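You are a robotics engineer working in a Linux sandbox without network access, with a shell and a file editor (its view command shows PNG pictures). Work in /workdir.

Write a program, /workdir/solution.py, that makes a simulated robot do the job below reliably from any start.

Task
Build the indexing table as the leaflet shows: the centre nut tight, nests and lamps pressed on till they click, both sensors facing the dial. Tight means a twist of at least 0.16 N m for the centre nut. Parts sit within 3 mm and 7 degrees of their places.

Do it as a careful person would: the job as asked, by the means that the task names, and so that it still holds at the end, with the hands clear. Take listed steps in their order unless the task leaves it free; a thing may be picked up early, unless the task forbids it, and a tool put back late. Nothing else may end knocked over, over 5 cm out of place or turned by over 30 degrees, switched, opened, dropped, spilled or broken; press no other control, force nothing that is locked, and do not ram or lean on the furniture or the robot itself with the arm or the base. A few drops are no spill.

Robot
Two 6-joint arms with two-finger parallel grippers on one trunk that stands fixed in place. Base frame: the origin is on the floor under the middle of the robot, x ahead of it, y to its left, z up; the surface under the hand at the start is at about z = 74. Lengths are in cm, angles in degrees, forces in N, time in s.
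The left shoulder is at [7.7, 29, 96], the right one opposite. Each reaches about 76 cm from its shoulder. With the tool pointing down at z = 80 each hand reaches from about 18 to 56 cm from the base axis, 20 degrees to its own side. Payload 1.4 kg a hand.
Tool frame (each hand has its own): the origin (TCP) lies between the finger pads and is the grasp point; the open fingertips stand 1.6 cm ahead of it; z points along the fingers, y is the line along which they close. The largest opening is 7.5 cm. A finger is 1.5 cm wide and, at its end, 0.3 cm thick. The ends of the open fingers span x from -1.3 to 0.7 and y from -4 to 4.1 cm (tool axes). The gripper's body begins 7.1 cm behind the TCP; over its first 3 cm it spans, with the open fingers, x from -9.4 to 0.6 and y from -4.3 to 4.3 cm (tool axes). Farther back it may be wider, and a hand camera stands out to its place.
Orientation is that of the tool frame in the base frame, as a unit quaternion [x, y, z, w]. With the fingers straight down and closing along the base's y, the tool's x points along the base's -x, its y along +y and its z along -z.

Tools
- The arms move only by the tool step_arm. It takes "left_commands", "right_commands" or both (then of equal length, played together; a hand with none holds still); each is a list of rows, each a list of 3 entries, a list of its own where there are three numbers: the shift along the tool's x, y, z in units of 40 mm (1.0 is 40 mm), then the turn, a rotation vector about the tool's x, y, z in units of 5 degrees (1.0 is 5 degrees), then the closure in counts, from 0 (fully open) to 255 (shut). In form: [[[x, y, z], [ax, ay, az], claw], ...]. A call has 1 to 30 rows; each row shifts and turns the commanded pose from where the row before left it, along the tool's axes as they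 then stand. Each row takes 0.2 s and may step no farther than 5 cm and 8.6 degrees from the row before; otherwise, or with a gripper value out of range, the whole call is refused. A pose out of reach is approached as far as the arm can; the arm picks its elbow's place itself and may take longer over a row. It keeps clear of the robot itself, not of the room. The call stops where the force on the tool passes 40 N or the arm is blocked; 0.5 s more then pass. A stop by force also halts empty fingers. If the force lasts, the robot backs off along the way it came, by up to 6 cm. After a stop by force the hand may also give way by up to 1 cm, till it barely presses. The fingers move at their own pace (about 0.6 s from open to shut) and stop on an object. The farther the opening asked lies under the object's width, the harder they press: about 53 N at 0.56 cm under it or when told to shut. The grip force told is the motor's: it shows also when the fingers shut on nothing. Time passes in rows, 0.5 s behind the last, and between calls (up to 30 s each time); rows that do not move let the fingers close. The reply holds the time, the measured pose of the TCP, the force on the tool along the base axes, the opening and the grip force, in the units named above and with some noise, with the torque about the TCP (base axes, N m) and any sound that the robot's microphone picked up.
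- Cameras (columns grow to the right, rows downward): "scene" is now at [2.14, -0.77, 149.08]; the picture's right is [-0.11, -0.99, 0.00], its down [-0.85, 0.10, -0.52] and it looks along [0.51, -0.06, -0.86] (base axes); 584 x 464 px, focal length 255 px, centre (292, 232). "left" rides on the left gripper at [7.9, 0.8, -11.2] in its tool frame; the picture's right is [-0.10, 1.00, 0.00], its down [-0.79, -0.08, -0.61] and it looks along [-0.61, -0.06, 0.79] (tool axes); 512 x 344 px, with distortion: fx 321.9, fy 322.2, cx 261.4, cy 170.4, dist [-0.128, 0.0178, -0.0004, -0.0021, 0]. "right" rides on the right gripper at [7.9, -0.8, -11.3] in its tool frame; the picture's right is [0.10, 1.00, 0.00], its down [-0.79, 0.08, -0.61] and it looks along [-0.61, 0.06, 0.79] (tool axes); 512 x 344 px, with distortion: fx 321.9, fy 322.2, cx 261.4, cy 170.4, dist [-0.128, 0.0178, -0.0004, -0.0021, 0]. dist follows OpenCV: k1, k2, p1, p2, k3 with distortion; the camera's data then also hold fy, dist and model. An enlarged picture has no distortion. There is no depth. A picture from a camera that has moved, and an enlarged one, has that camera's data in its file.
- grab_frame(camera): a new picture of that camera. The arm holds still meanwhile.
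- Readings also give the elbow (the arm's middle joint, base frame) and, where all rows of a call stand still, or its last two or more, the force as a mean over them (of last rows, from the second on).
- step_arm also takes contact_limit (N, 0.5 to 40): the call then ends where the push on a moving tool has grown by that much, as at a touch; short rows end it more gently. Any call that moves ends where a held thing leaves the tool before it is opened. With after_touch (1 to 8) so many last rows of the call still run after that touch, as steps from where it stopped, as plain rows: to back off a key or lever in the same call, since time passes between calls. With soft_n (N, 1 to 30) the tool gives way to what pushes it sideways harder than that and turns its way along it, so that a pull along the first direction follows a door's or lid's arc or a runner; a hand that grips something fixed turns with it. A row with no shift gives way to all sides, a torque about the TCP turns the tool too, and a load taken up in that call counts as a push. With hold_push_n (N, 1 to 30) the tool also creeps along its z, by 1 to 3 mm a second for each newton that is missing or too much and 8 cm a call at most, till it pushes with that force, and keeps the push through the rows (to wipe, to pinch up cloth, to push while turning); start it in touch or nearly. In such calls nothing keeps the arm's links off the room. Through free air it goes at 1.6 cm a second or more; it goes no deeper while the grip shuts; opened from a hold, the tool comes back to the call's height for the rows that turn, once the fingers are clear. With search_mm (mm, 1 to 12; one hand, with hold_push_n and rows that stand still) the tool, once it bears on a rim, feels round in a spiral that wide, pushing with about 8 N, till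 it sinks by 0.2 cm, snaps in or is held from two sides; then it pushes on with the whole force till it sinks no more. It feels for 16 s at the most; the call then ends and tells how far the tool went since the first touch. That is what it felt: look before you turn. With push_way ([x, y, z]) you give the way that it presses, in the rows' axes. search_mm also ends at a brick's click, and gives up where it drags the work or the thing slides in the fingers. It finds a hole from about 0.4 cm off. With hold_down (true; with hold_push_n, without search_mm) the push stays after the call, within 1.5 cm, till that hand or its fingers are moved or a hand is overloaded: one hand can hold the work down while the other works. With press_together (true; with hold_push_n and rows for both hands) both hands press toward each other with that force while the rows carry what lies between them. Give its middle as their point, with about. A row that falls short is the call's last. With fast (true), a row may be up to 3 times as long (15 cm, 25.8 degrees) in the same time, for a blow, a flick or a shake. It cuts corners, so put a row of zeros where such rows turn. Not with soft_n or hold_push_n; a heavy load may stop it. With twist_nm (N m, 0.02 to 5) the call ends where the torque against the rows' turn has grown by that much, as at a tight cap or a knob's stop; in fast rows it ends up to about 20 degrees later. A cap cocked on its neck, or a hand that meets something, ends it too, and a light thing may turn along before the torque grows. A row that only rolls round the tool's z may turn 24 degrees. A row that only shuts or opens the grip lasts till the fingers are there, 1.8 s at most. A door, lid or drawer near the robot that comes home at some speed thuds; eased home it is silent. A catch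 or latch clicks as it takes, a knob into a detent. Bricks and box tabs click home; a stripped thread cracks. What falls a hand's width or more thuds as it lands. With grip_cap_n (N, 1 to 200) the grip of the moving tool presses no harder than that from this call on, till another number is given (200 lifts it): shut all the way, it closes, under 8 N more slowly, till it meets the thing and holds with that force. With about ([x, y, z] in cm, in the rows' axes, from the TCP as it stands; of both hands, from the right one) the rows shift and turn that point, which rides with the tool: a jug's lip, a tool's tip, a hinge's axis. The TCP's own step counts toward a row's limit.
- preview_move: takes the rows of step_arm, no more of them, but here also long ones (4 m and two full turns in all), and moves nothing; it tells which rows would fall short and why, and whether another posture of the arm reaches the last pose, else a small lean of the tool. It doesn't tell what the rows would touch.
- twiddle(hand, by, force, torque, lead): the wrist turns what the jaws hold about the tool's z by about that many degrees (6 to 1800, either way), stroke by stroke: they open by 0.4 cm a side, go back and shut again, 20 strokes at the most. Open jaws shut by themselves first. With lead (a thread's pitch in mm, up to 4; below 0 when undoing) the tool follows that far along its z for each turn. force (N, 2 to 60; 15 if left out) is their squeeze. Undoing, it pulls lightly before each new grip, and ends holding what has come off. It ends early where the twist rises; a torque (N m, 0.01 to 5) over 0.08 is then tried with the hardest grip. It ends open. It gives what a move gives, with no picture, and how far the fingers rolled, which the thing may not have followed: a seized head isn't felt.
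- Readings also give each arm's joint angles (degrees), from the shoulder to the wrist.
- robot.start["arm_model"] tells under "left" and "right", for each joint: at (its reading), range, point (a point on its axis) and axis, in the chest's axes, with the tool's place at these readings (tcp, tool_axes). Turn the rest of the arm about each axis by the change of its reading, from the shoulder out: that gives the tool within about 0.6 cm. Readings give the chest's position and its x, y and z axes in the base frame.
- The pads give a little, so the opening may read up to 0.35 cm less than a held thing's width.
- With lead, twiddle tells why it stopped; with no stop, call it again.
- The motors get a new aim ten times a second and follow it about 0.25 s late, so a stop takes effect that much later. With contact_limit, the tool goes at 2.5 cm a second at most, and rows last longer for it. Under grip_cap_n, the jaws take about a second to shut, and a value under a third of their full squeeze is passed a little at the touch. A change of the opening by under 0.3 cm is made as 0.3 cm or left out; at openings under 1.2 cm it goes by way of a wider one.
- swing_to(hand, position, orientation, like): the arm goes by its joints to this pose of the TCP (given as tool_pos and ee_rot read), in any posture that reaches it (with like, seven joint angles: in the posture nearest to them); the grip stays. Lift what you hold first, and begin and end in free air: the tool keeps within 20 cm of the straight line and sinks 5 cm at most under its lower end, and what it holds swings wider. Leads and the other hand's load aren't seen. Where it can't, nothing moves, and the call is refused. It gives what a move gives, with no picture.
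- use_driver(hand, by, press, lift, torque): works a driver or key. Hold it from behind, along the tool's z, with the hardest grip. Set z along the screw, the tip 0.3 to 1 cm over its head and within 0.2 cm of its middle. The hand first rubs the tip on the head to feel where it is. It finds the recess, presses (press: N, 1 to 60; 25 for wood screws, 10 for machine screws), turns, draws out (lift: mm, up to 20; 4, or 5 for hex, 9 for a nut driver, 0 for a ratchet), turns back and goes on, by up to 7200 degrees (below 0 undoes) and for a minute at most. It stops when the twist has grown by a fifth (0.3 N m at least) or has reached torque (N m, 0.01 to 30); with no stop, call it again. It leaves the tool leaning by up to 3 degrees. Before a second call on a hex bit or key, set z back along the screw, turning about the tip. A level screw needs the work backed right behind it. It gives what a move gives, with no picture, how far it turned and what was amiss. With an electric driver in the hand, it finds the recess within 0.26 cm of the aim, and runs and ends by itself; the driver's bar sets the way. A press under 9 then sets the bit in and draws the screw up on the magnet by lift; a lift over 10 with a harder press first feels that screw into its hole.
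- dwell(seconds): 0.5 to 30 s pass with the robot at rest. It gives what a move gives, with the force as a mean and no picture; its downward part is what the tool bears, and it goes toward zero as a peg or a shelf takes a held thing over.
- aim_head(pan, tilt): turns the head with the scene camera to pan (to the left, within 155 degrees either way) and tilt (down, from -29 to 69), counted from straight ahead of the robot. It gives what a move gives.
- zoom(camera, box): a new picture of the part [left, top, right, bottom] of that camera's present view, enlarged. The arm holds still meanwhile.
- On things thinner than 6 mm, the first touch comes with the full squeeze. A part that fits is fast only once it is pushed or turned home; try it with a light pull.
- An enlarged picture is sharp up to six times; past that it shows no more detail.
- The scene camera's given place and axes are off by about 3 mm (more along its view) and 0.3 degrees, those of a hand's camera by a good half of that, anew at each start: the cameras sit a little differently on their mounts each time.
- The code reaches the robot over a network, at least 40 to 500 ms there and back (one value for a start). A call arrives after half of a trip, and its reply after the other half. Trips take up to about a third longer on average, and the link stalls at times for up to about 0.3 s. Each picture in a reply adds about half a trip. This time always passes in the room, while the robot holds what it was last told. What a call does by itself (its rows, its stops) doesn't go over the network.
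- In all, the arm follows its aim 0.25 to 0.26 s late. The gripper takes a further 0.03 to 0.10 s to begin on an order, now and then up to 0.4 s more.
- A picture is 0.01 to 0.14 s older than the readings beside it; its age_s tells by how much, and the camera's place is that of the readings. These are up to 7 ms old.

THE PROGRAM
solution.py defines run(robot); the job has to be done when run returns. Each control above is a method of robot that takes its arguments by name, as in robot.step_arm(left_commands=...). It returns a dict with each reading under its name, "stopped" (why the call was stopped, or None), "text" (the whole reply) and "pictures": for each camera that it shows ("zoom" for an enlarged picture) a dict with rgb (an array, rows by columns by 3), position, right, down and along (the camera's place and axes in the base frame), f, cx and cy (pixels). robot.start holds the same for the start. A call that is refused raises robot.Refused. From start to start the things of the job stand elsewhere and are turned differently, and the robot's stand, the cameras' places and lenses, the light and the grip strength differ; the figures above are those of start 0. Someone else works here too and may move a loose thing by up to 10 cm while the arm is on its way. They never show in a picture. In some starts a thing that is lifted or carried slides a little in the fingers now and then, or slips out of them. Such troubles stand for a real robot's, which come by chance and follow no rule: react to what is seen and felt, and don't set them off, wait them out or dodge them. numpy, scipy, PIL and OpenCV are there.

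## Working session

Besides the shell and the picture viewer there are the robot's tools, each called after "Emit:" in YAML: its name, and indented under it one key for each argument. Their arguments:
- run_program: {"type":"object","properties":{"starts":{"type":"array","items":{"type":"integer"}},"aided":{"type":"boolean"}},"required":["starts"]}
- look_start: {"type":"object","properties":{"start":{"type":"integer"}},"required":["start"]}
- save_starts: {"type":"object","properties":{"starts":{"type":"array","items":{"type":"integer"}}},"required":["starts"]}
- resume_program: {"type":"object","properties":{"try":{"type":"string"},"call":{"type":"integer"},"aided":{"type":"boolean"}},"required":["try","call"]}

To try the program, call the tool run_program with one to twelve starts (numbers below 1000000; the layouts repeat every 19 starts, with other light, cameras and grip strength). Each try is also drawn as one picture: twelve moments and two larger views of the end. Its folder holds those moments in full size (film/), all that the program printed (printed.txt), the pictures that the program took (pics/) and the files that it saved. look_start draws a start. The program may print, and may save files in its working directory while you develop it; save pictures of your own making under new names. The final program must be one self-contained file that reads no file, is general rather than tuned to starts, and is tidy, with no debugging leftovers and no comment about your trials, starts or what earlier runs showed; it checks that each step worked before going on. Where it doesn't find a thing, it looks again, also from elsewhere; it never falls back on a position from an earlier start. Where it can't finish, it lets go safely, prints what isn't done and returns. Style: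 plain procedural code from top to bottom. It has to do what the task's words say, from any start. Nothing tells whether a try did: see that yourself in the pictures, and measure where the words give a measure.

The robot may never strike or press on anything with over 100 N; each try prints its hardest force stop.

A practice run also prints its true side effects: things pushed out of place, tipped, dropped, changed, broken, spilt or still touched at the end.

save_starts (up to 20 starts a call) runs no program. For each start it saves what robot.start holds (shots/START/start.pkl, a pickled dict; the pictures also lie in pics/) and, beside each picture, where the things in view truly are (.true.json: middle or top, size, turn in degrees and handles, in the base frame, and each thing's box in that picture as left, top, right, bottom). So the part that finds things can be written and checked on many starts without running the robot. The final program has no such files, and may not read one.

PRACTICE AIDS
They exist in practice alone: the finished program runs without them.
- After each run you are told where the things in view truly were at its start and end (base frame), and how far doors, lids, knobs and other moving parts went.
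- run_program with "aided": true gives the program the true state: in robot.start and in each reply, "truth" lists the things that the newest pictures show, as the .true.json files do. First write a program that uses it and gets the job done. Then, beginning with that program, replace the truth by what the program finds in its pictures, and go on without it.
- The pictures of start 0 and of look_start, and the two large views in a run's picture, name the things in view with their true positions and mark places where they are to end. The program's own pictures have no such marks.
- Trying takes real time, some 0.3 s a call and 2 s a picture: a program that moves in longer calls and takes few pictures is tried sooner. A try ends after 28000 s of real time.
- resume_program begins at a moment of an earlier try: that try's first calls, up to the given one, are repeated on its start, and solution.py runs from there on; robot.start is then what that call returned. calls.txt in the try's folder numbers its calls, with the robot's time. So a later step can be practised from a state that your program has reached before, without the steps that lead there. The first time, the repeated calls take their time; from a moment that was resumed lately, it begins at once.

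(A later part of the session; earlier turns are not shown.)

```bash
cd /workdir && ls && wc -l src/*.py
```

```text
a1.py
a2.py
a3.py
a4.py
a5.py
build.py
cal.pkl
cal2.pkl
dev.py
devhooks.py
dims.py
e1.py
e2.py
e3.py
e4.py
ed.py
lib.py
mont.py
pf.py
pics
rep.sh
runs
shots
solution.py
src
src_ctx6
src_ctx7
src_ctx8
start0
t1.py
t10.py
t11.py
t12.py
t13.py
t14.py
t15.py
t16.py
t17.py
t18.py
t19.py
t2.py
t20.py
t21.py
t22.py
t23.py
t24.py
t25.py
t26.py
t27.py
t28.py
t29.py
t3.py
t30.py
t31.py
t32.py
t33.py
t34.py
t35.py
t36.py
t37.py
t38.py
t4.py
t5.py
t6.py
t7.py
t8.py
t9.py
v
vis.py
x1.py
x10.py
x11.py
x12.py
x13.py
x14.py
x15.py
x17.py
x2.py
x3.py
x4.py
x5.py
x6.py
x7.py
x8.py
x9.py
xf.py
   90 src/1_geometry.py
  159 src/2_shapes.py
  283 src/3_vision.py
  187 src/4_survey.py
  332 src/5_arms.py
  230 src/6_plan.py
   60 src/7_steps.py
  470 src/8_moves.py
  119 src/9_job.py
 1930 total
```

```bash
cd /workdir && cat src/1_geometry.py src/2_shapes.py
```

```text
"""Builds the indexing table of the leaflet with two arms and three cameras.

The head camera finds the base plate and the loose parts. Each arm is calibrated against the
base plate with its own camera. Every part is then measured on the bench, in the fingers and on
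its seat by fitting a model of its edges to the hand camera's pictures.

Lengths are in cm and angles in degrees. A pose is a 4 x 4 matrix in the base frame.
"""
from collections import Counter
from contextlib import suppress
from types import SimpleNamespace

import cv2
import numpy as np
from scipy.ndimage import maximum_filter1d
from scipy.optimize import least_squares
from scipy.spatial import ConvexHull
from scipy.spatial.transform import Rotation

cv2.setNumThreads(1)


def require(condition, trouble):
    """Breaks off what is being done, so that the robot can look round and begin it again."""
    if not condition:
        raise RuntimeError(trouble)


# ---------------------------------------------------------------- geometry

def rot(axis, degrees):
    """Rotation about x, y or z; a list of angles gives a stack of matrices."""
    angle = np.radians(np.asarray(degrees, float))
    i, j = {"x": (1, 2), "y": (2, 0), "z": (0, 1)}[axis]
    R = np.tile(np.eye(3), angle.shape + (1, 1))
    R[..., i, i] = R[..., j, j] = np.cos(angle)
    R[..., j, i] = np.sin(angle)
    R[..., i, j] = -np.sin(angle)
    return R


def frame(place=(0, 0, 0), R=np.eye(3)):
    T = np.tile(np.eye(4), np.broadcast_shapes(np.shape(place)[:-1], R.shape[:-2]) + (1, 1))
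    T[..., :3, :3] = R
    T[..., :3, 3] = place
    return T


def flat(x=0, y=0, z=0, yaw=0):
    return frame((x, y, z), rot("z", yaw))


def raised(T, height):
    return flat(z=height) @ T


def apply(T, points):
    return np.asarray(points, float) @ T[:3, :3].T + T[:3, 3]


def inv(T):
    return np.linalg.inv(T)


def nudged(T, step):
    """The pose after a shift and a rotation vector along its own axes."""
    return T @ frame(step[:3], Rotation.from_rotvec(np.radians(step[3:])).as_matrix())


def step_to(A, B):
    """The shift and rotation vector along the axes of A that lead to B."""
    E = inv(A) @ B
    return np.r_[E[:3, 3], np.degrees(Rotation.from_matrix(E[:3, :3]).as_rotvec())]


def yaw_of(T):
    return np.degrees(np.arctan2(T[1, 0], T[0, 0]))


def lean_of(T):
    return np.degrees(np.arccos(np.clip(T[2, 2], -1, 1)))


def wrapped(angle, period=360):
    return (angle + period / 2) % period - period / 2


def norm(vector):
    return np.linalg.norm(vector, axis=-1)


# ---------------------------------------------------------------- shapes of the things

BENCH_Z = 74.0
PLATE_HEIGHT = 2.6
PLATE_Z = BENCH_Z + PLATE_HEIGHT


def arc(centre, radius, start, end, count):
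    angle = np.radians(np.linspace(start, end, count))
    return np.add(centre, radius * np.c_[np.cos(angle), np.sin(angle)])


def rectangle(width, depth):
    return np.array([[1, -1], [1, 1], [-1, 1], [-1, -1]]) * [width / 2, depth / 2]


def prism(outline, z0, z1, colour, pose=np.eye(4), lines="tfs", bevels=(0, 0), slop=0, convex=True):
    """A prism with bevels at its foot and top, whose edges are sharp to within slop.

    lines tells which edges show: those of its top (T: only in outline), foot, sides and dome.
    """
    side = np.roll(outline, -1, 0) - outline
    normal = side[:, ::-1] * [1, -1] / norm(side)[:, None]
    counts = np.clip(np.round(norm(side) / 0.23), 1, 30).astype(int)
    owner = np.repeat(np.arange(len(outline)), counts)
    share = np.concatenate([(np.arange(n) + 0.5) / n for n in counts])
    planes = np.r_[np.c_[normal, np.zeros(len(normal)), -(normal * outline).sum(1)],
                   [[0, 0, 1, -z1], [0, 0, -1, z0]]]
    corners = np.array([np.c_[outline, np.full(len(outline), z)] for z in (z0, z1)])
    return dict(outline=outline, normal=normal, corners=corners, z=(z0, z1), colour=colour, pose=pose,
                points=outline[owner] + side[owner] * share[:, None], outward=normal[owner], lines=lines,
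                bevels=bevels, slop=slop, planes=planes if convex and z1 > z0 else None)


def cylinder(diameter, z0, z1, colour, pose=np.eye(4), lines="tfs", bevels=(0, 0), slop=0):
    sides = int(np.clip(12 * diameter + 6.5, 16, 72))
    outline = arc((0, 0), diameter / 2 / np.cos(np.pi / sides), 0, 360, sides + 1)[:-1]
    return dict(prism(outline, z0, z1, colour, pose, lines, bevels, slop), radius=diameter / 2)


def block(width, z0, z1, colour, pose=np.eye(4), lines="tfs", bevels=(0, 0), corner=0):
    outline = rectangle(width, width)
    if corner:
        cut = [outline + (np.roll(outline, way, 0) - outline) * corner / width for way in (1, -1)]
        outline = np.stack(cut, 1).reshape(-1, 2)
    return prism(outline, z0, z1, colour, pose, lines, bevels)


def hole(diameter, z, pose=np.eye(4), slop=0):
    return cylinder(diameter, z, z, None, pose, "t", slop=slop)


def placed(model, T):
    return [dict(solid, pose=T @ solid["pose"]) for solid in model]


def cut_angle(radius, other, apart=7.0):
    """Half the angle of the arc that another circle cuts from a circle."""
    return np.degrees(np.arccos((apart ** 2 + radius ** 2 - other ** 2) / (2 * apart * radius)))


def base_model():
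    middle, lamp = flat(1.5, -2), flat(8.5, -12.5)
    model = [prism(rectangle(21.4, 28.4), -0.6, 0, "grey", middle, "t", (0, 0.03)),
             prism(rectangle(20.8, 27.8), -PLATE_HEIGHT, -0.6, None, middle, "")]
    model += [hole(0.9, 0, middle @ flat(x, y), 0.03) for x, y in rectangle(19, 26)]
    model += [cylinder(1.2, 0, 6.5, None, bevels=(0, 0.12)), cylinder(0.75, 6.5, 7.7, None, lines="ts", slop=0.04),
              cylinder(1.2, 0, 1.2, None, flat(0, -7)), block(0.85, 1.2, 3.3, None, flat(0, -7), "ts", (0, 0.1)),
              block(1.4, 0, 1.5, None, flat(9.6, 0), bevels=(0, 0.15)),
              block(1.4, 0, 1.5, None, flat(0, 9.6), bevels=(0, 0.15)),
              cylinder(3.4, 0, 1.4, "black", lamp, "Tfs"), cylinder(1.75, 1.4, 2.1, "black", lamp, "Ts", (0, 0.12))]
    return model


def crank_model():
    bite, rim = cut_angle(5.07, 3.78), cut_angle(3.78, 5.07)
    disc = np.r_[arc((0, 0), 3.78, rim, 360 - rim, 48)[:-1], arc((7, 0), 5.07, 180 + bite, 180 - bite, 14)[:-1]]
    return [cylinder(7.56, 0, 0.6, "red", lines="f"), cylinder(1.58, 0, 0.6, "red", flat(4.95, 0)),
            prism(rectangle(2, 1.58), 0, 0.6, "red", flat(3.95, 0), ""),
            prism(disc, 0.6, 1.38, "red", lines="t", convex=False), cylinder(0.72, 0.6, 1.42, None, flat(4.95, 0)),
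            cylinder(2.56, 1.38, 2.8, "red"), block(0.88, 2.8, 2.8, None, lines="t")]


def star_model():
    bite = cut_angle(3.87, 4.95)
    slot = np.array([[4.93, -0.43], [1.72, -0.43], [1.72, 0.43], [4.93, 0.43]]) @ rot("z", 45)[:2, :2].T
    quarter = np.r_[arc((7, 0), 3.87, 180 + bite, 180 - bite, 14), slot]
    outline = np.vstack([quarter @ rot("z", turn)[:2, :2].T for turn in (0, 90, 180, 270)])
    return [prism(outline, 0, 0.8, "blue", lines="t", convex=False), cylinder(3.18, 0.8, 2.6, "blue"),
            block(2.18, 2.6, 3.3, "blue"), cylinder(1.8, 3.3, 3.6, "blue", lines="ts"), hole(1.24, 3.6, slop=0.03)]


def dial_model():
    pegs = [cylinder(1.34, 0.6, 1.2, "grey", flat(yaw=turn) @ flat(5.35), bevels=(0, 0.05)) for turn in range(0, 360, 90)]
    return [cylinder(14.8, 0, 0.6, "grey"), *pegs, cylinder(4.16, 0.6, 2.2, "grey"), hole(1.22, 2.2)]


def nut_model():
    return [cylinder(1.75, 0, 0.47, "black", lines="fs"), cylinder(2.965, 0.47, 1.6, "black", slop=0.04),
            hole(0.88, 1.6, slop=0.05)]


def post_model():
    """Its faces are mirrors, which look grey only where they face up."""
    faces = [(2.8, flat(z=6.2))] + [(6.2, flat(yaw=turn) @ frame((1.4, 0, 3.1), rot("y", 90))) for turn in range(0, 360, 90)]
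    mirrors = [dict(prism(rectangle(length, 2.8), 0, 0, "grey", pose, ""), mirror=True) for length, pose in faces]
    return [block(2.79, 0, 6.2, None, corner=0.1), block(1.38, 6.2, 7.2, None, bevels=(0, 0.17)), *mirrors]


def sensor_model():
    lens = frame((0, 0, 1.8), rot("y", 90))
    return [block(2.6, 0, 2.7, "orange", bevels=(0.03, 0.03), corner=0.11), cylinder(1.38, 1.3, 2.2, "black", lens),
            cylinder(0.35, 2.7, 2.76, "green", flat(-0.65), "t", slop=0.03), block(1.45, 0, 0, None, lines="f")]


def lamp_model(colour):
    model = [cylinder(3.39, 0, 0.98, "black", lines="fs", slop=0.01),
             cylinder(3.4, 0.98, 3.26, colour, lines="f" if colour == "red" else "ft"),
             cylinder(3.465, 1.3, 3.0, colour, lines="s", slop=0.03)]
    if colour == "red":
        return model + [dict(cylinder(2.6, 3.26, 4.0, colour, lines="d", slop=0.03), span=3.43)]
    return model + [cylinder(1.75, 3.26, 3.98, "black", bevels=(0, 0.03))]


def ring_model(diameter, height, bore, colour, bevels, slop):
    return [cylinder(diameter, 0, height, colour, bevels=bevels), hole(bore, height, slop=slop)]


def kind_of(model, width, tips, weight, turn=0, flats=0, alike=()):
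    """What is known of a kind of part.

    width: across it where it is gripped; tips: the usual and the greatest height of the fingertips
    over its foot; weight: in N; turn: the angle after which it looks the same again (0: it is round);
    flats: the angle between the ways in which the jaws can take it (0: any way);
    alike: other poses, in its own frame, in which its body fills the same place.
    """
    corners = np.vstack([apply(solid["pose"], solid["corners"]).reshape(-1, 3) for solid in model])
    return SimpleNamespace(model=model, width=width, tips=tips, weight=weight, turn=turn, flats=flats, alike=alike,
                           corners=corners, height=corners[:, 2].max(), radius=norm(corners[:, :2]).max())


BASE = base_model()
KINDS = {
    "dial": kind_of(dial_model(), 4.16, (1.0, 1.4), 3.0, turn=90),
    "crank": kind_of(crank_model(), 2.56, (1.7, 2.0), 0.6, turn=360),
    "star wheel": kind_of(star_model(), 3.18, (1.2, 1.8), 0.6, turn=90),
    "post": kind_of(post_model(), 2.8, (4.8, 5.2), 1.0, turn=90, flats=90, alike=[frame((0, 0, 6.2), rot("y", 180))]),
    "sensor": kind_of(sensor_model(), 2.6, (0.9, 1.8), 0.3, turn=360, flats=180,
                      alike=flat(z=1.35) @ frame(R=Rotation.create_group("O").as_matrix()) @ flat(z=-1.35)),
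    "green lamp": kind_of(lamp_model("green"), 3.4, (1.3, 2.5), 0.3),
    "red lamp": kind_of(lamp_model("red"), 3.4, (1.3, 2.6), 0.3),
    "nest": kind_of([cylinder(3.77, 0, 1.92, "black", lines="Tfs", bevels=(0.06, 0.05))], 3.8, (0.65, 1.2), 0.2),
    "nut": kind_of(nut_model(), 3.0, (0.55, 0.95), 0.2),
    **{shade + " workpiece": kind_of(ring_model(3.0, 2.4, 2.0, shade, (0.09, 0.04), 0), 3.0, (1.4, 1.7), 0.2)
       for shade in ("blue", "green", "yellow", "red")},
    "tall bush": kind_of(ring_model(2.8, 1.8, 1.35, "yellow", (0.03, 0.05), 0.06), 2.8, (0.6, 1.1), 0.3),
    "short bush": kind_of(ring_model(2.8, 1.2, 1.3, "white", (0.03, 0.03), 0.06), 2.8, (0.35, 0.6), 0.1),
}
```

```bash
cd /workdir && cat src/3_vision.py src/4_survey.py
```

```text
# ---------------------------------------------------------------- fitting models to pictures

COLOURS = ("red", "orange", "yellow", "green", "blue", "black", "white", "grey", "bench")
BENCH_RGB = np.array([124.0, 140.0, 150.0])


def as_view(picture, gain=1.0):
    """A picture with its camera as a pose, its colours scaled by gain."""
    axes = np.array([picture["right"], picture["down"], picture["along"]], float).T
    return dict(rgb=(np.asarray(picture["rgb"]) * gain).astype(np.float32), f=picture["f"],
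                centre=np.array([picture["cx"], picture["cy"]]) - 0.5,
                pose=frame(picture["position"], Rotation.from_matrix(axes).as_matrix()))


def project(view, points):
    local = apply(inv(view["pose"]), points)
    return local[..., :2] / np.maximum(local[..., 2:], 0.5) * view["f"] + view["centre"]


def on_plane(view, pixels, z):
    pixels = np.asarray(pixels, float)
    rays = np.concatenate([(pixels - view["centre"]) / view["f"], np.ones(pixels.shape[:-1] + (1,))], -1)
    rays = rays @ view["pose"][:3, :3].T
    return view["pose"][:3, 3] + rays * (z - view["pose"][2, 3]) / np.minimum(rays[..., 2:], -1e-3)


def inside(view, pixels, margin=3):
    size = np.array(view["rgb"].shape[1::-1])
    return ((pixels > margin) & (pixels < size - 1 - margin)).all(-1)


def rim_edges(solid, eye, name):
    """The visible points of a solid's top or foot rim, as rows of place, direction and slop."""
    top = name != "f"
    up, z, bevel = 2 * top - 1, solid["z"][top], solid["bevels"][top]
    outward = solid["outward"]
    over_side = ((eye[:2] - solid["points"]) * outward).sum(1)
    over_end = up * (eye[2] - z)
    side_shows = (over_side > 0) & (solid["z"][1] > solid["z"][0])
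    crease = side_shows & (over_end > 0)
    inward = np.where(crease, 0.5, (over_side + over_end > 0) == side_shows)
    return np.c_[solid["points"] - outward * (bevel * inward)[:, None], z - up * bevel * (1 - inward),
                 outward[:, ::-1] * [-1, 1], np.zeros(len(outward)),
                 solid["slop"] + crease * bevel * 0.6][(side_shows | (over_end > 0)) & ~(crease & (name == "T"))]


def side_edges(solid, eye):
    """The visible points of a solid's upright edges, as rows of place, direction and slop."""
    facing = ((eye[:2] - solid["outline"]) * solid["normal"]).sum(1) > 0
    shows = facing | np.roll(facing, 1)
    corners, slop = solid["outline"][shows], solid["slop"] + 0.03 * (facing & np.roll(facing, 1))[shows]
    if "radius" in solid and len(corners):
        middle = np.degrees(np.arctan2(eye[1], eye[0]))
        half = np.degrees(np.arccos(min(1, solid["radius"] / norm(eye[:2]))))
        corners, slop = arc((0, 0), solid["radius"], middle - half, middle + half, 2), np.full(2, solid["slop"])
    z0, z1 = solid["z"][0] + solid["bevels"][0], solid["z"][1] - solid["bevels"][1]
    count = int(np.clip((z1 - z0) / 0.19, 2, 16))
    heights = np.tile(z0 + (z1 - z0) * (np.arange(count) + 0.5) / count, len(corners))
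    return np.c_[np.repeat(corners, count, 0), heights, np.tile([0, 0, 1], (len(heights), 1)), np.repeat(slop, count)]


def dome_edges(solid, eye):
    """The outline of a dome that spans a solid's foot, as rows of place, direction and slop."""
    radius, (z0, z1), outward = solid["span"] / 2, solid["z"], solid["outward"]
    out, up = outward @ eye[:2], (eye[2] - z0) * radius / (z1 - z0)
    rise = np.arctan2(up, out) - np.arccos(np.minimum(1, radius / np.hypot(out, up)))
    points = np.c_[radius * np.cos(rise)[:, None] * outward, z0 + (z1 - z0) * np.sin(np.maximum(rise, 0))]
    along = np.roll(points, 1, 0) - np.roll(points, -1, 0)
    return np.c_[points, along / norm(along)[:, None], np.full(len(points), solid["slop"])][rise > 0]


def model_edges(model, eye):
    """The edge points that face the eye, as rows of place, direction, slop and the solid's index."""
    edges = [np.zeros((0, 8))]
    for index, solid in enumerate(model):
        local = apply(inv(solid["pose"]), eye)
        for name in solid["lines"]:
            rows = rim_edges(solid, local, name) if name in "Ttf" else {"s": side_edges, "d": dome_edges}[name](solid, local)
            edges.append(np.c_[apply(solid["pose"], rows[:, :3]), rows[:, 3:6] @ solid["pose"][:3, :3].T,
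                               rows[:, 6], np.full(len(rows), index)])
    return np.vstack(edges)


def hidden(points, eye, solids, grow, owners=-1):
    """Which points lie behind one of the convex solids, grown by so much, other than their own."""
    behind = np.zeros(len(points), bool)
    for index, solid in enumerate(solids):
        if solid["planes"] is None:
            continue
        planes = solid["planes"] @ inv(solid["pose"])
        near = points @ planes[:, :3].T + planes[:, 3] - grow
        far = planes[:, :3] @ eye + planes[:, 3] - grow
        some = np.flatnonzero(~((near > 0) & (far > 0)).any(1) & (owners != index))
        near = near[some]
        crossing = near / np.where(np.abs(near - far) < 1e-9, 1e-9, near - far)
        behind[some] |= np.where(near > 0, crossing, 0).max(1) < np.where(far > 0, crossing, 1).min(1)
    return behind


def visible_edges(view, model, T, blockers):
    """The rows of model_edges that show in a view, their pixels, and their normals in the picture."""
    eye = apply(inv(T), view["pose"][:3, 3])
    edges = model_edges(model, eye)
    edges = edges[inside(view, project(view, apply(T, edges[:, :3])))]
    edges = edges[~hidden(edges[:, :3], eye, model, -0.03, edges[:, 7])]
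    edges = edges[~hidden(apply(T, edges[:, :3]), view["pose"][:3, 3], blockers, 0.08)]
    pixels = project(view, apply(T, edges[:, :3]))
    along = project(view, apply(T, edges[:, :3] + 0.01 * edges[:, 3:6])) - pixels
    return edges, pixels, along[:, ::-1] * [1, -1] / (norm(along)[:, None] + 1e-12)


def edge_offsets(view, pixels, normals, reach):
    """How far along each normal the nearest clear edge lies, and how much it counts."""
    if "soft" not in view:
        view["soft"] = cv2.GaussianBlur(view["rgb"], (0, 0), 0.8)
    steps = np.arange(-reach - 2, reach + 3)
    profile = 0
    for aside in (-1.5, 0, 1.5):
        spots = pixels[:, None] + steps[:, None] * normals[:, None] + aside * normals[:, None, ::-1] * [1, -1]
        profile = profile + cv2.remap(view["soft"], spots.astype(np.float32), None, cv2.INTER_LINEAR,
                                      borderMode=cv2.BORDER_REPLICATE) / 3
    slope = norm(profile[:, 2:] - profile[:, :-2]) / 2
    before, here, after, steps = slope[:, :-2], slope[:, 1:-1], slope[:, 2:], steps[2:-2]
    peaks = (here >= before) & (here > after) & (here > 1.5)
    score = peaks * here / (here + 12) * np.exp(-(steps / reach) ** 2)
    best = np.arange(len(pixels)), score.argmax(1)
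    before, here, after, found = before[best], here[best], after[best], peaks[best]
    offsets = steps[best[1]] + found * 0.5 * (before - after) / np.minimum(before - 2 * here + after, -1e-6)
    return offsets, found * here / (here + 6)


def fit(view, model, T, spread, blockers=(), reaches=(6, 4, 3, 2)):
    """Refines a pose that is known to within spread (three shifts, three turns, in its own axes).

    Gives the pose, the share of the model's edges that the picture bears out, and the
    information matrix of the picture.
    """
    prior, firmness = T, np.asarray(spread, float) ** -2
    for reach in reaches:
        edges, pixels, normals = visible_edges(view, model, T, blockers)
        if len(edges) < 10:
            return dict(pose=prior, share=0.0, info=np.zeros((6, 6)), count=0)
        points = edges[:, :3]
        pixels_per_cm = view["f"] / np.median(norm(apply(T, points) - view["pose"][:3, 3]))
        grain, slop = max(1, pixels_per_cm / 35), edges[:, 6] * pixels_per_cm
        offsets, weights = edge_offsets(view, pixels, normals, int(round(reach * grain)))
        J = np.array([((project(view, apply(nudged(T, 1e-3 * axis), points)) - pixels) * normals).sum(1)
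                      for axis in np.eye(6)]).T / 1e-3
        step = np.zeros(6)
        for scale in np.maximum(reach / np.array([1, 2, 4, 5]), 0.7):
            scale = np.hypot(scale * grain, slop)
            trust = weights / (1 + ((offsets - J @ step) / scale) ** 2) ** 2 / (2 * scale) ** 2
            info = J.T @ (trust[:, None] * J)
            step = np.linalg.solve(info + np.diag(firmness), J.T @ (trust * offsets) - firmness * step_to(prior, T))
        T = nudged(T, step)
    share = np.mean((weights > 0) & (np.abs(offsets - J @ step) < 1.2 * grain + slop))
    return dict(pose=T, share=share, info=info, count=len(points))


def fit_about(view, model, T, pivot, spread, blockers=(), reaches=(6, 4, 3, 2)):
    """A fit whose spread is told in the axes of another pose; also gives the step that this made."""
    found = fit(view, placed(model, inv(pivot) @ T), pivot, spread, blockers, reaches)
    return dict(found, pose=found["pose"] @ inv(pivot) @ T, step=step_to(pivot, found["pose"]))


def colour_classes(rgb):
    """The index in COLOURS of each pixel of a picture that is balanced on the bench."""
    hue, saturation, value = cv2.split(cv2.cvtColor(rgb, cv2.COLOR_RGB2HSV))
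    warmth = (rgb[..., 0] + 1) / (rgb[..., 2] + 1)
    vivid = (saturation > 0.5) & (value * saturation > 32)
    tests = [vivid & ((hue < 13) | (hue > 320)), vivid & (hue < 36), vivid & (hue < 80), vivid & (hue < 185),
             vivid, value < 58, (warmth > 0.92) & (value > 188), warmth > 0.91]
    return np.select(tests, range(len(tests)), len(tests)).astype(np.uint8)


def cropped(view, middle, radius, pixels_per_cm):
    """The part of a view round a point, at a given scale, with maps of its edges and colours."""
    scale = pixels_per_cm * norm(middle - view["pose"][:3, 3]) / view["f"]
    half = int(radius * pixels_per_cm * 1.25) + 8
    shift = half - project(view, middle) * scale
    warp = np.c_[scale * np.eye(2), shift]
    size = (2 * half + 1, 2 * half + 1)
    soft = cv2.GaussianBlur(view["rgb"], (0, 0), 0.4 / scale) if scale < 0.5 else view["rgb"]
    rgb = cv2.warpAffine(soft, warp, size, borderMode=cv2.BORDER_REPLICATE)
    known = cv2.warpAffine(np.ones(view["rgb"].shape[:2], np.uint8), warp, size) > 0
    soft = cv2.GaussianBlur(rgb, (0, 0), 0.7)
    dx, dy = cv2.Sobel(soft, -1, 1, 0) / 8, cv2.Sobel(soft, -1, 0, 1) / 8
    total = np.hypot(norm(dx), norm(dy))
    edges = [(norm(dx * np.cos(a) + dy * np.sin(a)) / (total + 1e-3)) ** 8 * total / (total + 8)
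             for a in np.arange(8) * np.pi / 8]
    classes = colour_classes(rgb)
    colours = [(classes == i) for i in range(len(COLOURS))]
    colours[COLOURS.index("grey")] |= colours[COLOURS.index("white")]
    maps = np.array([cv2.GaussianBlur((m * known).astype(np.float32), (0, 0), 0.8) for m in edges + colours])
    return dict(rgb=rgb, maps=maps, known=known, pose=view["pose"], f=view["f"] * scale,
                centre=view["centre"] * scale + shift)


def faces(corners):
    """The foot, the top and the sides of a prism, from its two rings of corners."""
    sides = np.stack([corners[0], np.roll(corners[0], 1, 0), np.roll(corners[1], 1, 0), corners[1]], 1)
    return [corners[0], corners[1], *sides]


def paint(canvas, corners, value, convex):
    corners = np.round(np.clip(corners, -3000, 3000) * 16).astype(np.int32)
    for polygon in [cv2.convexHull(corners.reshape(-1, 2))] if convex else faces(corners):
        cv2.fillPoly(canvas, [np.ascontiguousarray(polygon)], value, shift=4)


def silhouette(view, model, T):
    """For each pixel 1 + the index of the colour that the model has there; 255 for any, 0 for none."""
    canvas = np.zeros(view["rgb"].shape[:2], np.uint8)
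    shapes = [(apply(solid["pose"], solid["corners"]), solid) for solid in placed(model, T)
              if "mirror" not in solid or solid["pose"][2, 2] > 0.6]
    for corners, solid in sorted(shapes, key=lambda shape: -norm(shape[0].reshape(-1, 3).mean(0) - view["pose"][:3, 3])):
        value = COLOURS.index(solid["colour"]) + 1 if solid["colour"] else 255
        paint(canvas, project(view, corners), value, solid["planes"] is not None)
    return canvas


def match(crop, model, T, reach, blockers=()):
    """Slides the model's edges and colours over a crop; gives the best score and the pixel shift."""
    _, pixels, normals = visible_edges(crop, model, T, blockers)
    pixels = np.round(pixels).astype(int)
    keep = crop["known"][pixels[:, 1], pixels[:, 0]]
    if keep.sum() < 10:
        return 0.0, np.zeros(2)
    layers = np.round(np.arctan2(normals[keep, 1], normals[keep, 0]) / np.pi * 8).astype(int) % 8
    groups = [(layers, pixels[keep, 1], pixels[keep, 0], 1.0)]
    labels = silhouette(crop, model, T)
    painted = (labels > 0) & (labels < 255)
    around = (cv2.dilate(labels, np.ones((7, 7), np.uint8)) > 0) & (labels == 0)
    for area, weight in ((painted, 0.5), (around, -0.5)) if painted.any() else ():
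        rows, columns = np.nonzero(area & crop["telling"])
        layers = np.where(painted, labels, np.bincount(labels[painted]).argmax())[rows, columns].astype(int) + 7
        groups.append((layers, rows, columns, weight * min(1, 3 * len(rows) / max(area.sum(), 1))))
    padded = np.pad(crop["maps"], ((0, 0), (reach, reach), (reach, reach)))
    windows = np.lib.stride_tricks.sliding_window_view(padded, (2 * reach + 1,) * 2, (1, 2))
    score = 0
    for layers, rows, columns, weight in groups:
        pick = np.linspace(0, len(rows) - 1, min(len(rows), 250)).astype(int)
        score = score + weight * windows[layers[pick], rows[pick], columns[pick]].sum(0) / max(len(pick), 1)
    row, column = np.unravel_index(score.argmax(), score.shape)
    return float(score.max()), np.array([column, row]) - reach


def extent(model):
    """The middle of a model and the radius of a ball round it."""
    corners = np.vstack([apply(solid["pose"], solid["corners"]).reshape(-1, 3) for solid in model])
    middle = (corners.min(0) + corners.max(0)) / 2
    return middle, norm(corners - middle).max()


def telling(crop, model, T, blockers):
    """The pixels whose colour tells if the model is there: nothing is in front, nor of that colour behind."""
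    sights = np.vstack([apply(T @ solid["pose"], solid["corners"]).reshape(-1, 3) for solid in model] + [crop["pose"][:3, 3]])
    in_front = [solid for solid in blockers if solid["planes"] is not None
                and (apply(inv(solid["pose"]), sights) @ solid["planes"][:, :3].T + solid["planes"][:, 3]).min(0).max() < -0.2]
    alike = [COLOURS.index(solid["colour"]) + 1 for solid in model if solid["colour"]] + [255]
    behind, before = (silhouette(crop, solids, np.eye(4)) for solids in (blockers, in_front))
    return crop["known"] & (before == 0) & ~np.isin(behind, alike)


def ranked(view, model, guesses, radius, blockers=(), pixels_per_cm=8, level=True):
    """The guessed poses, each slid by up to radius (level or across the view), with their scores; the best first."""
    middle, size = extent(model)
    crop = cropped(view, guesses[0][:3, 3], norm(middle) + size + radius, pixels_per_cm)
    crop["telling"], results = telling(crop, model, guesses[0], blockers), []
    for T in guesses:
        score, shift = match(crop, model, T, int(radius * pixels_per_cm), blockers)
        point = apply(T, middle)
        slide = view["pose"][:3, :2] @ shift * apply(inv(view["pose"]), point)[2] / crop["f"]
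        if level:
            slide = on_plane(crop, project(crop, point) + shift, point[2]) - point
        results.append((frame(slide) @ T, score))
    return sorted(results, key=lambda result: -result[1])


def search(*arguments, **options):
    return ranked(*arguments, **options)[0]


# ---------------------------------------------------------------- surveying the bench

BENCH = [prism(rectangle(65, 130), 0, 0, "bench", lines="t")]
LEAFLET = [prism(rectangle(29.7, 42.0), -0.5, 0, "grey", frame((0, 0, 0.3), rot("y", -59)) @ flat(14.85), "t")]


def bench_gain(view):
    """Factors that give the bench top its standard colour."""
    x, y = np.meshgrid(np.arange(30, 70.0), np.arange(-55, 55.0))
    pixels = project(view, np.c_[x.ravel(), y.ravel(), np.full(x.size, BENCH_Z)])
    columns, rows = pixels[inside(view, pixels)].astype(int).T
    return BENCH_RGB / np.median(view["rgb"][rows, columns], 0)


def stitched(views):
    """One view from enlarged pieces of the same picture."""
    centre = np.max([view["centre"] for view in views], 0)
    corners = [np.round(centre - view["centre"]).astype(int) for view in views]
    height, width = views[0]["rgb"].shape[:2]
    rgb = np.zeros((*(np.max(corners, 0)[::-1] + (height, width)), 3), np.float32)
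    for view, (left, top) in zip(views, corners):
        rgb[top:top + height, left:left + width] = view["rgb"]
    return dict(rgb=rgb, f=views[0]["f"], centre=centre, pose=views[0]["pose"])


def find_base(view):
    guesses = [flat(46, 0, PLATE_Z, yaw) for yaw in range(-20, 21, 4)]
    pose, _ = search(view, BASE, guesses, 24, pixels_per_cm=2.5)
    pose, _ = search(view, BASE, [pose @ flat(yaw=yaw) for yaw in (-2, -1, 0, 1, 2)], 2, pixels_per_cm=5)
    return fit(view, BASE, pose, (2, 2, 1, 0.3, 0.3, 3), reaches=(12, 8, 5, 3, 3))


def find_leaflet(view, base):
    guesses = [base @ flat(27, 0, -PLATE_HEIGHT, yaw) for yaw in range(-20, 21, 2)]
    pose, _ = search(view, LEAFLET, guesses, 16, placed(BASE, base), pixels_per_cm=2.5)
    return fit(view, LEAFLET, pose, (2, 2, 0.3, 0.3, 2, 3))


def find_bench(view, base):
    return search(view, BENCH, [base @ flat(13.5, -2, -PLATE_HEIGHT)], 15, pixels_per_cm=1.5)[0]


def colour_spots(view, mask):
    """The pixels deepest inside the patches of a mask, a part's width apart."""
    depth = cv2.distanceTransform(cv2.medianBlur(mask.astype(np.uint8), 5), cv2.DIST_L2, 3)
    pixels_per_cm = view["f"] * view["pose"][2, 2] / (BENCH_Z - view["pose"][2, 3])
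    spots = []
    while depth.max() > 0.28 * pixels_per_cm and len(spots) < 30:
        row, column = np.unravel_index(depth.argmax(), depth.shape)
        spots.append((column, row))
        cv2.circle(depth, (int(column), int(row)), int(depth.max() * 1.2 + 1.5 * pixels_per_cm), 0, -1)
    return spots


def places_to_try(job, view, kind, blockers, astray):
    """Pixels where a missing part may show: patches of its colour that nothing known accounts for."""
    if "classes" not in view:
        view["classes"] = colour_classes(cv2.GaussianBlur(view["rgb"], (0, 0), 1.0))
    colours = [solid["colour"] for solid in KINDS[kind].model if solid["colour"] not in (None, "black")] + ["black"]
    shades = np.array([COLOURS.index(shade) for shade in (("grey", "white") if colours[0] == "grey" else colours[:1])])
    known = silhouette(view, blockers, np.eye(4))
    known = np.isin(known, [*shades + 1, 255]) if astray else known > 0
    free = (silhouette(view, BENCH, job.bench) > 0) & (cv2.dilate(known.astype(np.uint8), np.ones((7, 7), np.uint8)) == 0)
    spots = colour_spots(view, free & np.isin(view["classes"], shades))
    if astray and colours[0] == "grey":
        grid = project(view, apply(job.base, [(x, y, 3) for x in range(-8, 13, 5) for y in range(-14, 13, 5)]))
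        spots += list(grid[inside(view, grid)])
    return spots


def yaws_of(kind, step=10):
    return np.arange(0, KINDS[kind].turn or step, step)


def ways_to_lie(kind, step):
    """Orientations of a part on its side."""
    bearings = range(0, 360, step) if KINDS[kind].height > 0.8 * KINDS[kind].radius else ()
    return [rot("z", bearing) @ rot("y", 90) @ rot("z", yaw) for bearing in bearings for yaw in yaws_of(kind, 90)]


def ways_to_rest(kind):
    """Orientations in which a part may come to rest after a fall: standing, leaning or on its side."""
    leans = [(0, 0)] + [(bearing, lean) for lean in (15, 30) for bearing in range(0, 360, 45)]
    ways = [rot("z", bearing) @ rot("y", lean) @ rot("z", yaw - bearing) for bearing, lean in leans for yaw in yaws_of(kind, 15)]
    return np.array(ways + ways_to_lie(kind, 10))


def middle_of(kind, pose):
    """Upright axes at the middle of a part."""
    return frame(apply(pose, extent(KINDS[kind].model)[0]))


def locate(view, kind, guesses, radius, blockers, astray=False):
    """Searches near the guesses for a part that rests there; gives its fit and a score."""
    model = KINDS[kind].model
    pose, _ = search(view, model, guesses, radius, blockers)
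    if astray:
        found = fit_about(view, model, pose, middle_of(kind, pose), (0.5, 0.5, 0.2, 5, 5, 8), blockers, (8, 6, 4, 3, 2))
    else:
        found = fit(view, model, pose, (0.5, 0.5, 0.03, 0.1, 0.1, 8 if KINDS[kind].turn else 0.01), blockers)
    shown = found["count"] / len(model_edges(model, apply(inv(found["pose"]), view["pose"][:3, 3])))
    found["score"] = search(view, model, [found["pose"]], 0.15, blockers)[1] + found["share"] - 1 - max(0, 0.6 - shown)
    return found


def locate_standing(view, kind, spot, blockers):
    """The fit of a part that shows at a pixel and stands on the bench."""
    middle, size = extent(KINDS[kind].model)
    x, y, _ = on_plane(view, spot, BENCH_Z + (5.5 if kind == "post" else middle[2]))
    return locate(view, kind, [flat(x, y, BENCH_Z, yaw) for yaw in yaws_of(kind)], 0.5 * size + 0.5, blockers)


def locate_astray(view, kind, spot, blockers, ground):
    """The fit of a part that shows at a pixel and has come to rest anyhow on the ground."""
    model = KINDS[kind].model
    middle, size = extent(model)
    points = np.vstack([KINDS[kind].corners * [share, share, 1] for share in (1, 0.65, 0.35, 0.1)])
    guesses = frame(on_plane(view, spot, PLATE_Z + 1), ways_to_rest(kind)) @ frame(-middle)
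    found = [dict(score=-1.0)]
    for pose, _ in ranked(view, model, guesses, 0.5 * size + 0.7, pixels_per_cm=5)[:8]:
        ray = apply(pose, middle) - view["pose"][:3, 3]
        poses = frame(np.arange(-14, 6, 0.1)[:, None] * ray / -ray[2]) @ pose
        clear = headroom(ground, poses, points) > 0
        found += [locate(view, kind, [rest], 0.5, blockers, True) for rest in poses[:-1][clear[:-1] & ~clear[1:]]]
    return max(found, key=lambda fitted: fitted["score"])


def missing_parts(job, kind=None):
    return [part for part in job.parts if part.pose is None and kind in (None, part.kind)]


def fixed_solids(job, *without):
    return scenery(job, *without) + placed(LEAFLET, job.leaflet)


def find_parts(job, view, astray, in_front=()):
    """Finds missing parts in a view: those that stand on the bench or, if astray, that rest anywhere."""
    for kind in (kind for kind in KINDS if missing_parts(job, kind)):
        blockers, ground = fixed_solids(job) + list(in_front), cv2.erode(height_map(job, scenery(job)), np.ones((5, 5)))
        found = [locate_astray(view, kind, spot, blockers, ground) if astray else locate_standing(view, kind, spot, blockers)
                 for spot in places_to_try(job, view, kind, blockers, astray)]
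        log('  find', kind, astray, [round(float(f['score']), 2) for f in sorted(found, key=lambda f: -f['score'])[:6]]) if astray else None
        for best in sorted((fitted for fitted in found if fitted["score"] > 0.35), key=lambda fitted: -fitted["score"]):
            others = [part.pose[:3, 3] for part in job.parts if part.kind == kind and part.pose is not None]
            for part in missing_parts(job, kind)[:1]:
                if all(norm(best["pose"][:3, 3] - other) > 2.5 for other in others):
                    part.pose, part.astray = best["pose"], astray


def sighted_at(job, view, part, pose):
    """The fit of a part near a pose, however it is turned there; None where the view hides that place."""
    blockers = fixed_solids(job, part)
    shown, bare = (len(visible_edges(view, KINDS[part.kind].model, pose, solids)[0]) for solids in (blockers, ()))
    if shown <= 0.5 * bare:
        return None
    return locate(view, part.kind, [pose @ flat(yaw=yaw) for yaw in yaws_of(part.kind)], 0.6, blockers, part.astray)


def park(job, arm):
    """Takes a hand out of the head camera's way."""
    side = SIDES[arm.hand]
    pose = frame((14, 58 * side, 101), tool_turn(60 * side, 0))
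    if norm(tool_pose(arm)[:3, 3] - pose[:3, 3]) < 3:
        return
    if job.base is None:
        follow(job, arm, forward(arm.hand, np.linspace(arm.motors, inverse(arm.hand, pose)[0], 20)))
    else:
        travel(job, arm, pose)


def bench_pictures(job):
    """The head camera's whole view, and its view of the bench enlarged four times."""
    for arm in job.arms.values():
        park(job, arm)
    picture = job.robot.grab_frame(camera="scene")["pictures"]["scene"]
    gain = bench_gain(as_view(picture))
    wide = as_view(picture, gain)
    size = np.array(wide["rgb"].shape[1::-1])
    piece = size // 4
    corners = project(wide, [(x, y, z) for x in (20, 86) for y in (-74, 74) for z in (BENCH_Z, BENCH_Z + 7)])
    low, high = np.clip(corners.min(0), 0, size), np.clip(corners.max(0), 0, size)
    starts = [np.linspace(a, b - n, int(np.ceil((b - a) / (n - 2)))).astype(int) for a, b, n in zip(low, high, piece)]
    boxes = [np.r_[left, top, (left, top) + piece].tolist() for left in starts[0] for top in starts[1]]
    close = stitched([as_view(job.robot.zoom(camera="scene", box=box)["pictures"]["zoom"], gain) for box in boxes])
    return wide, close
```

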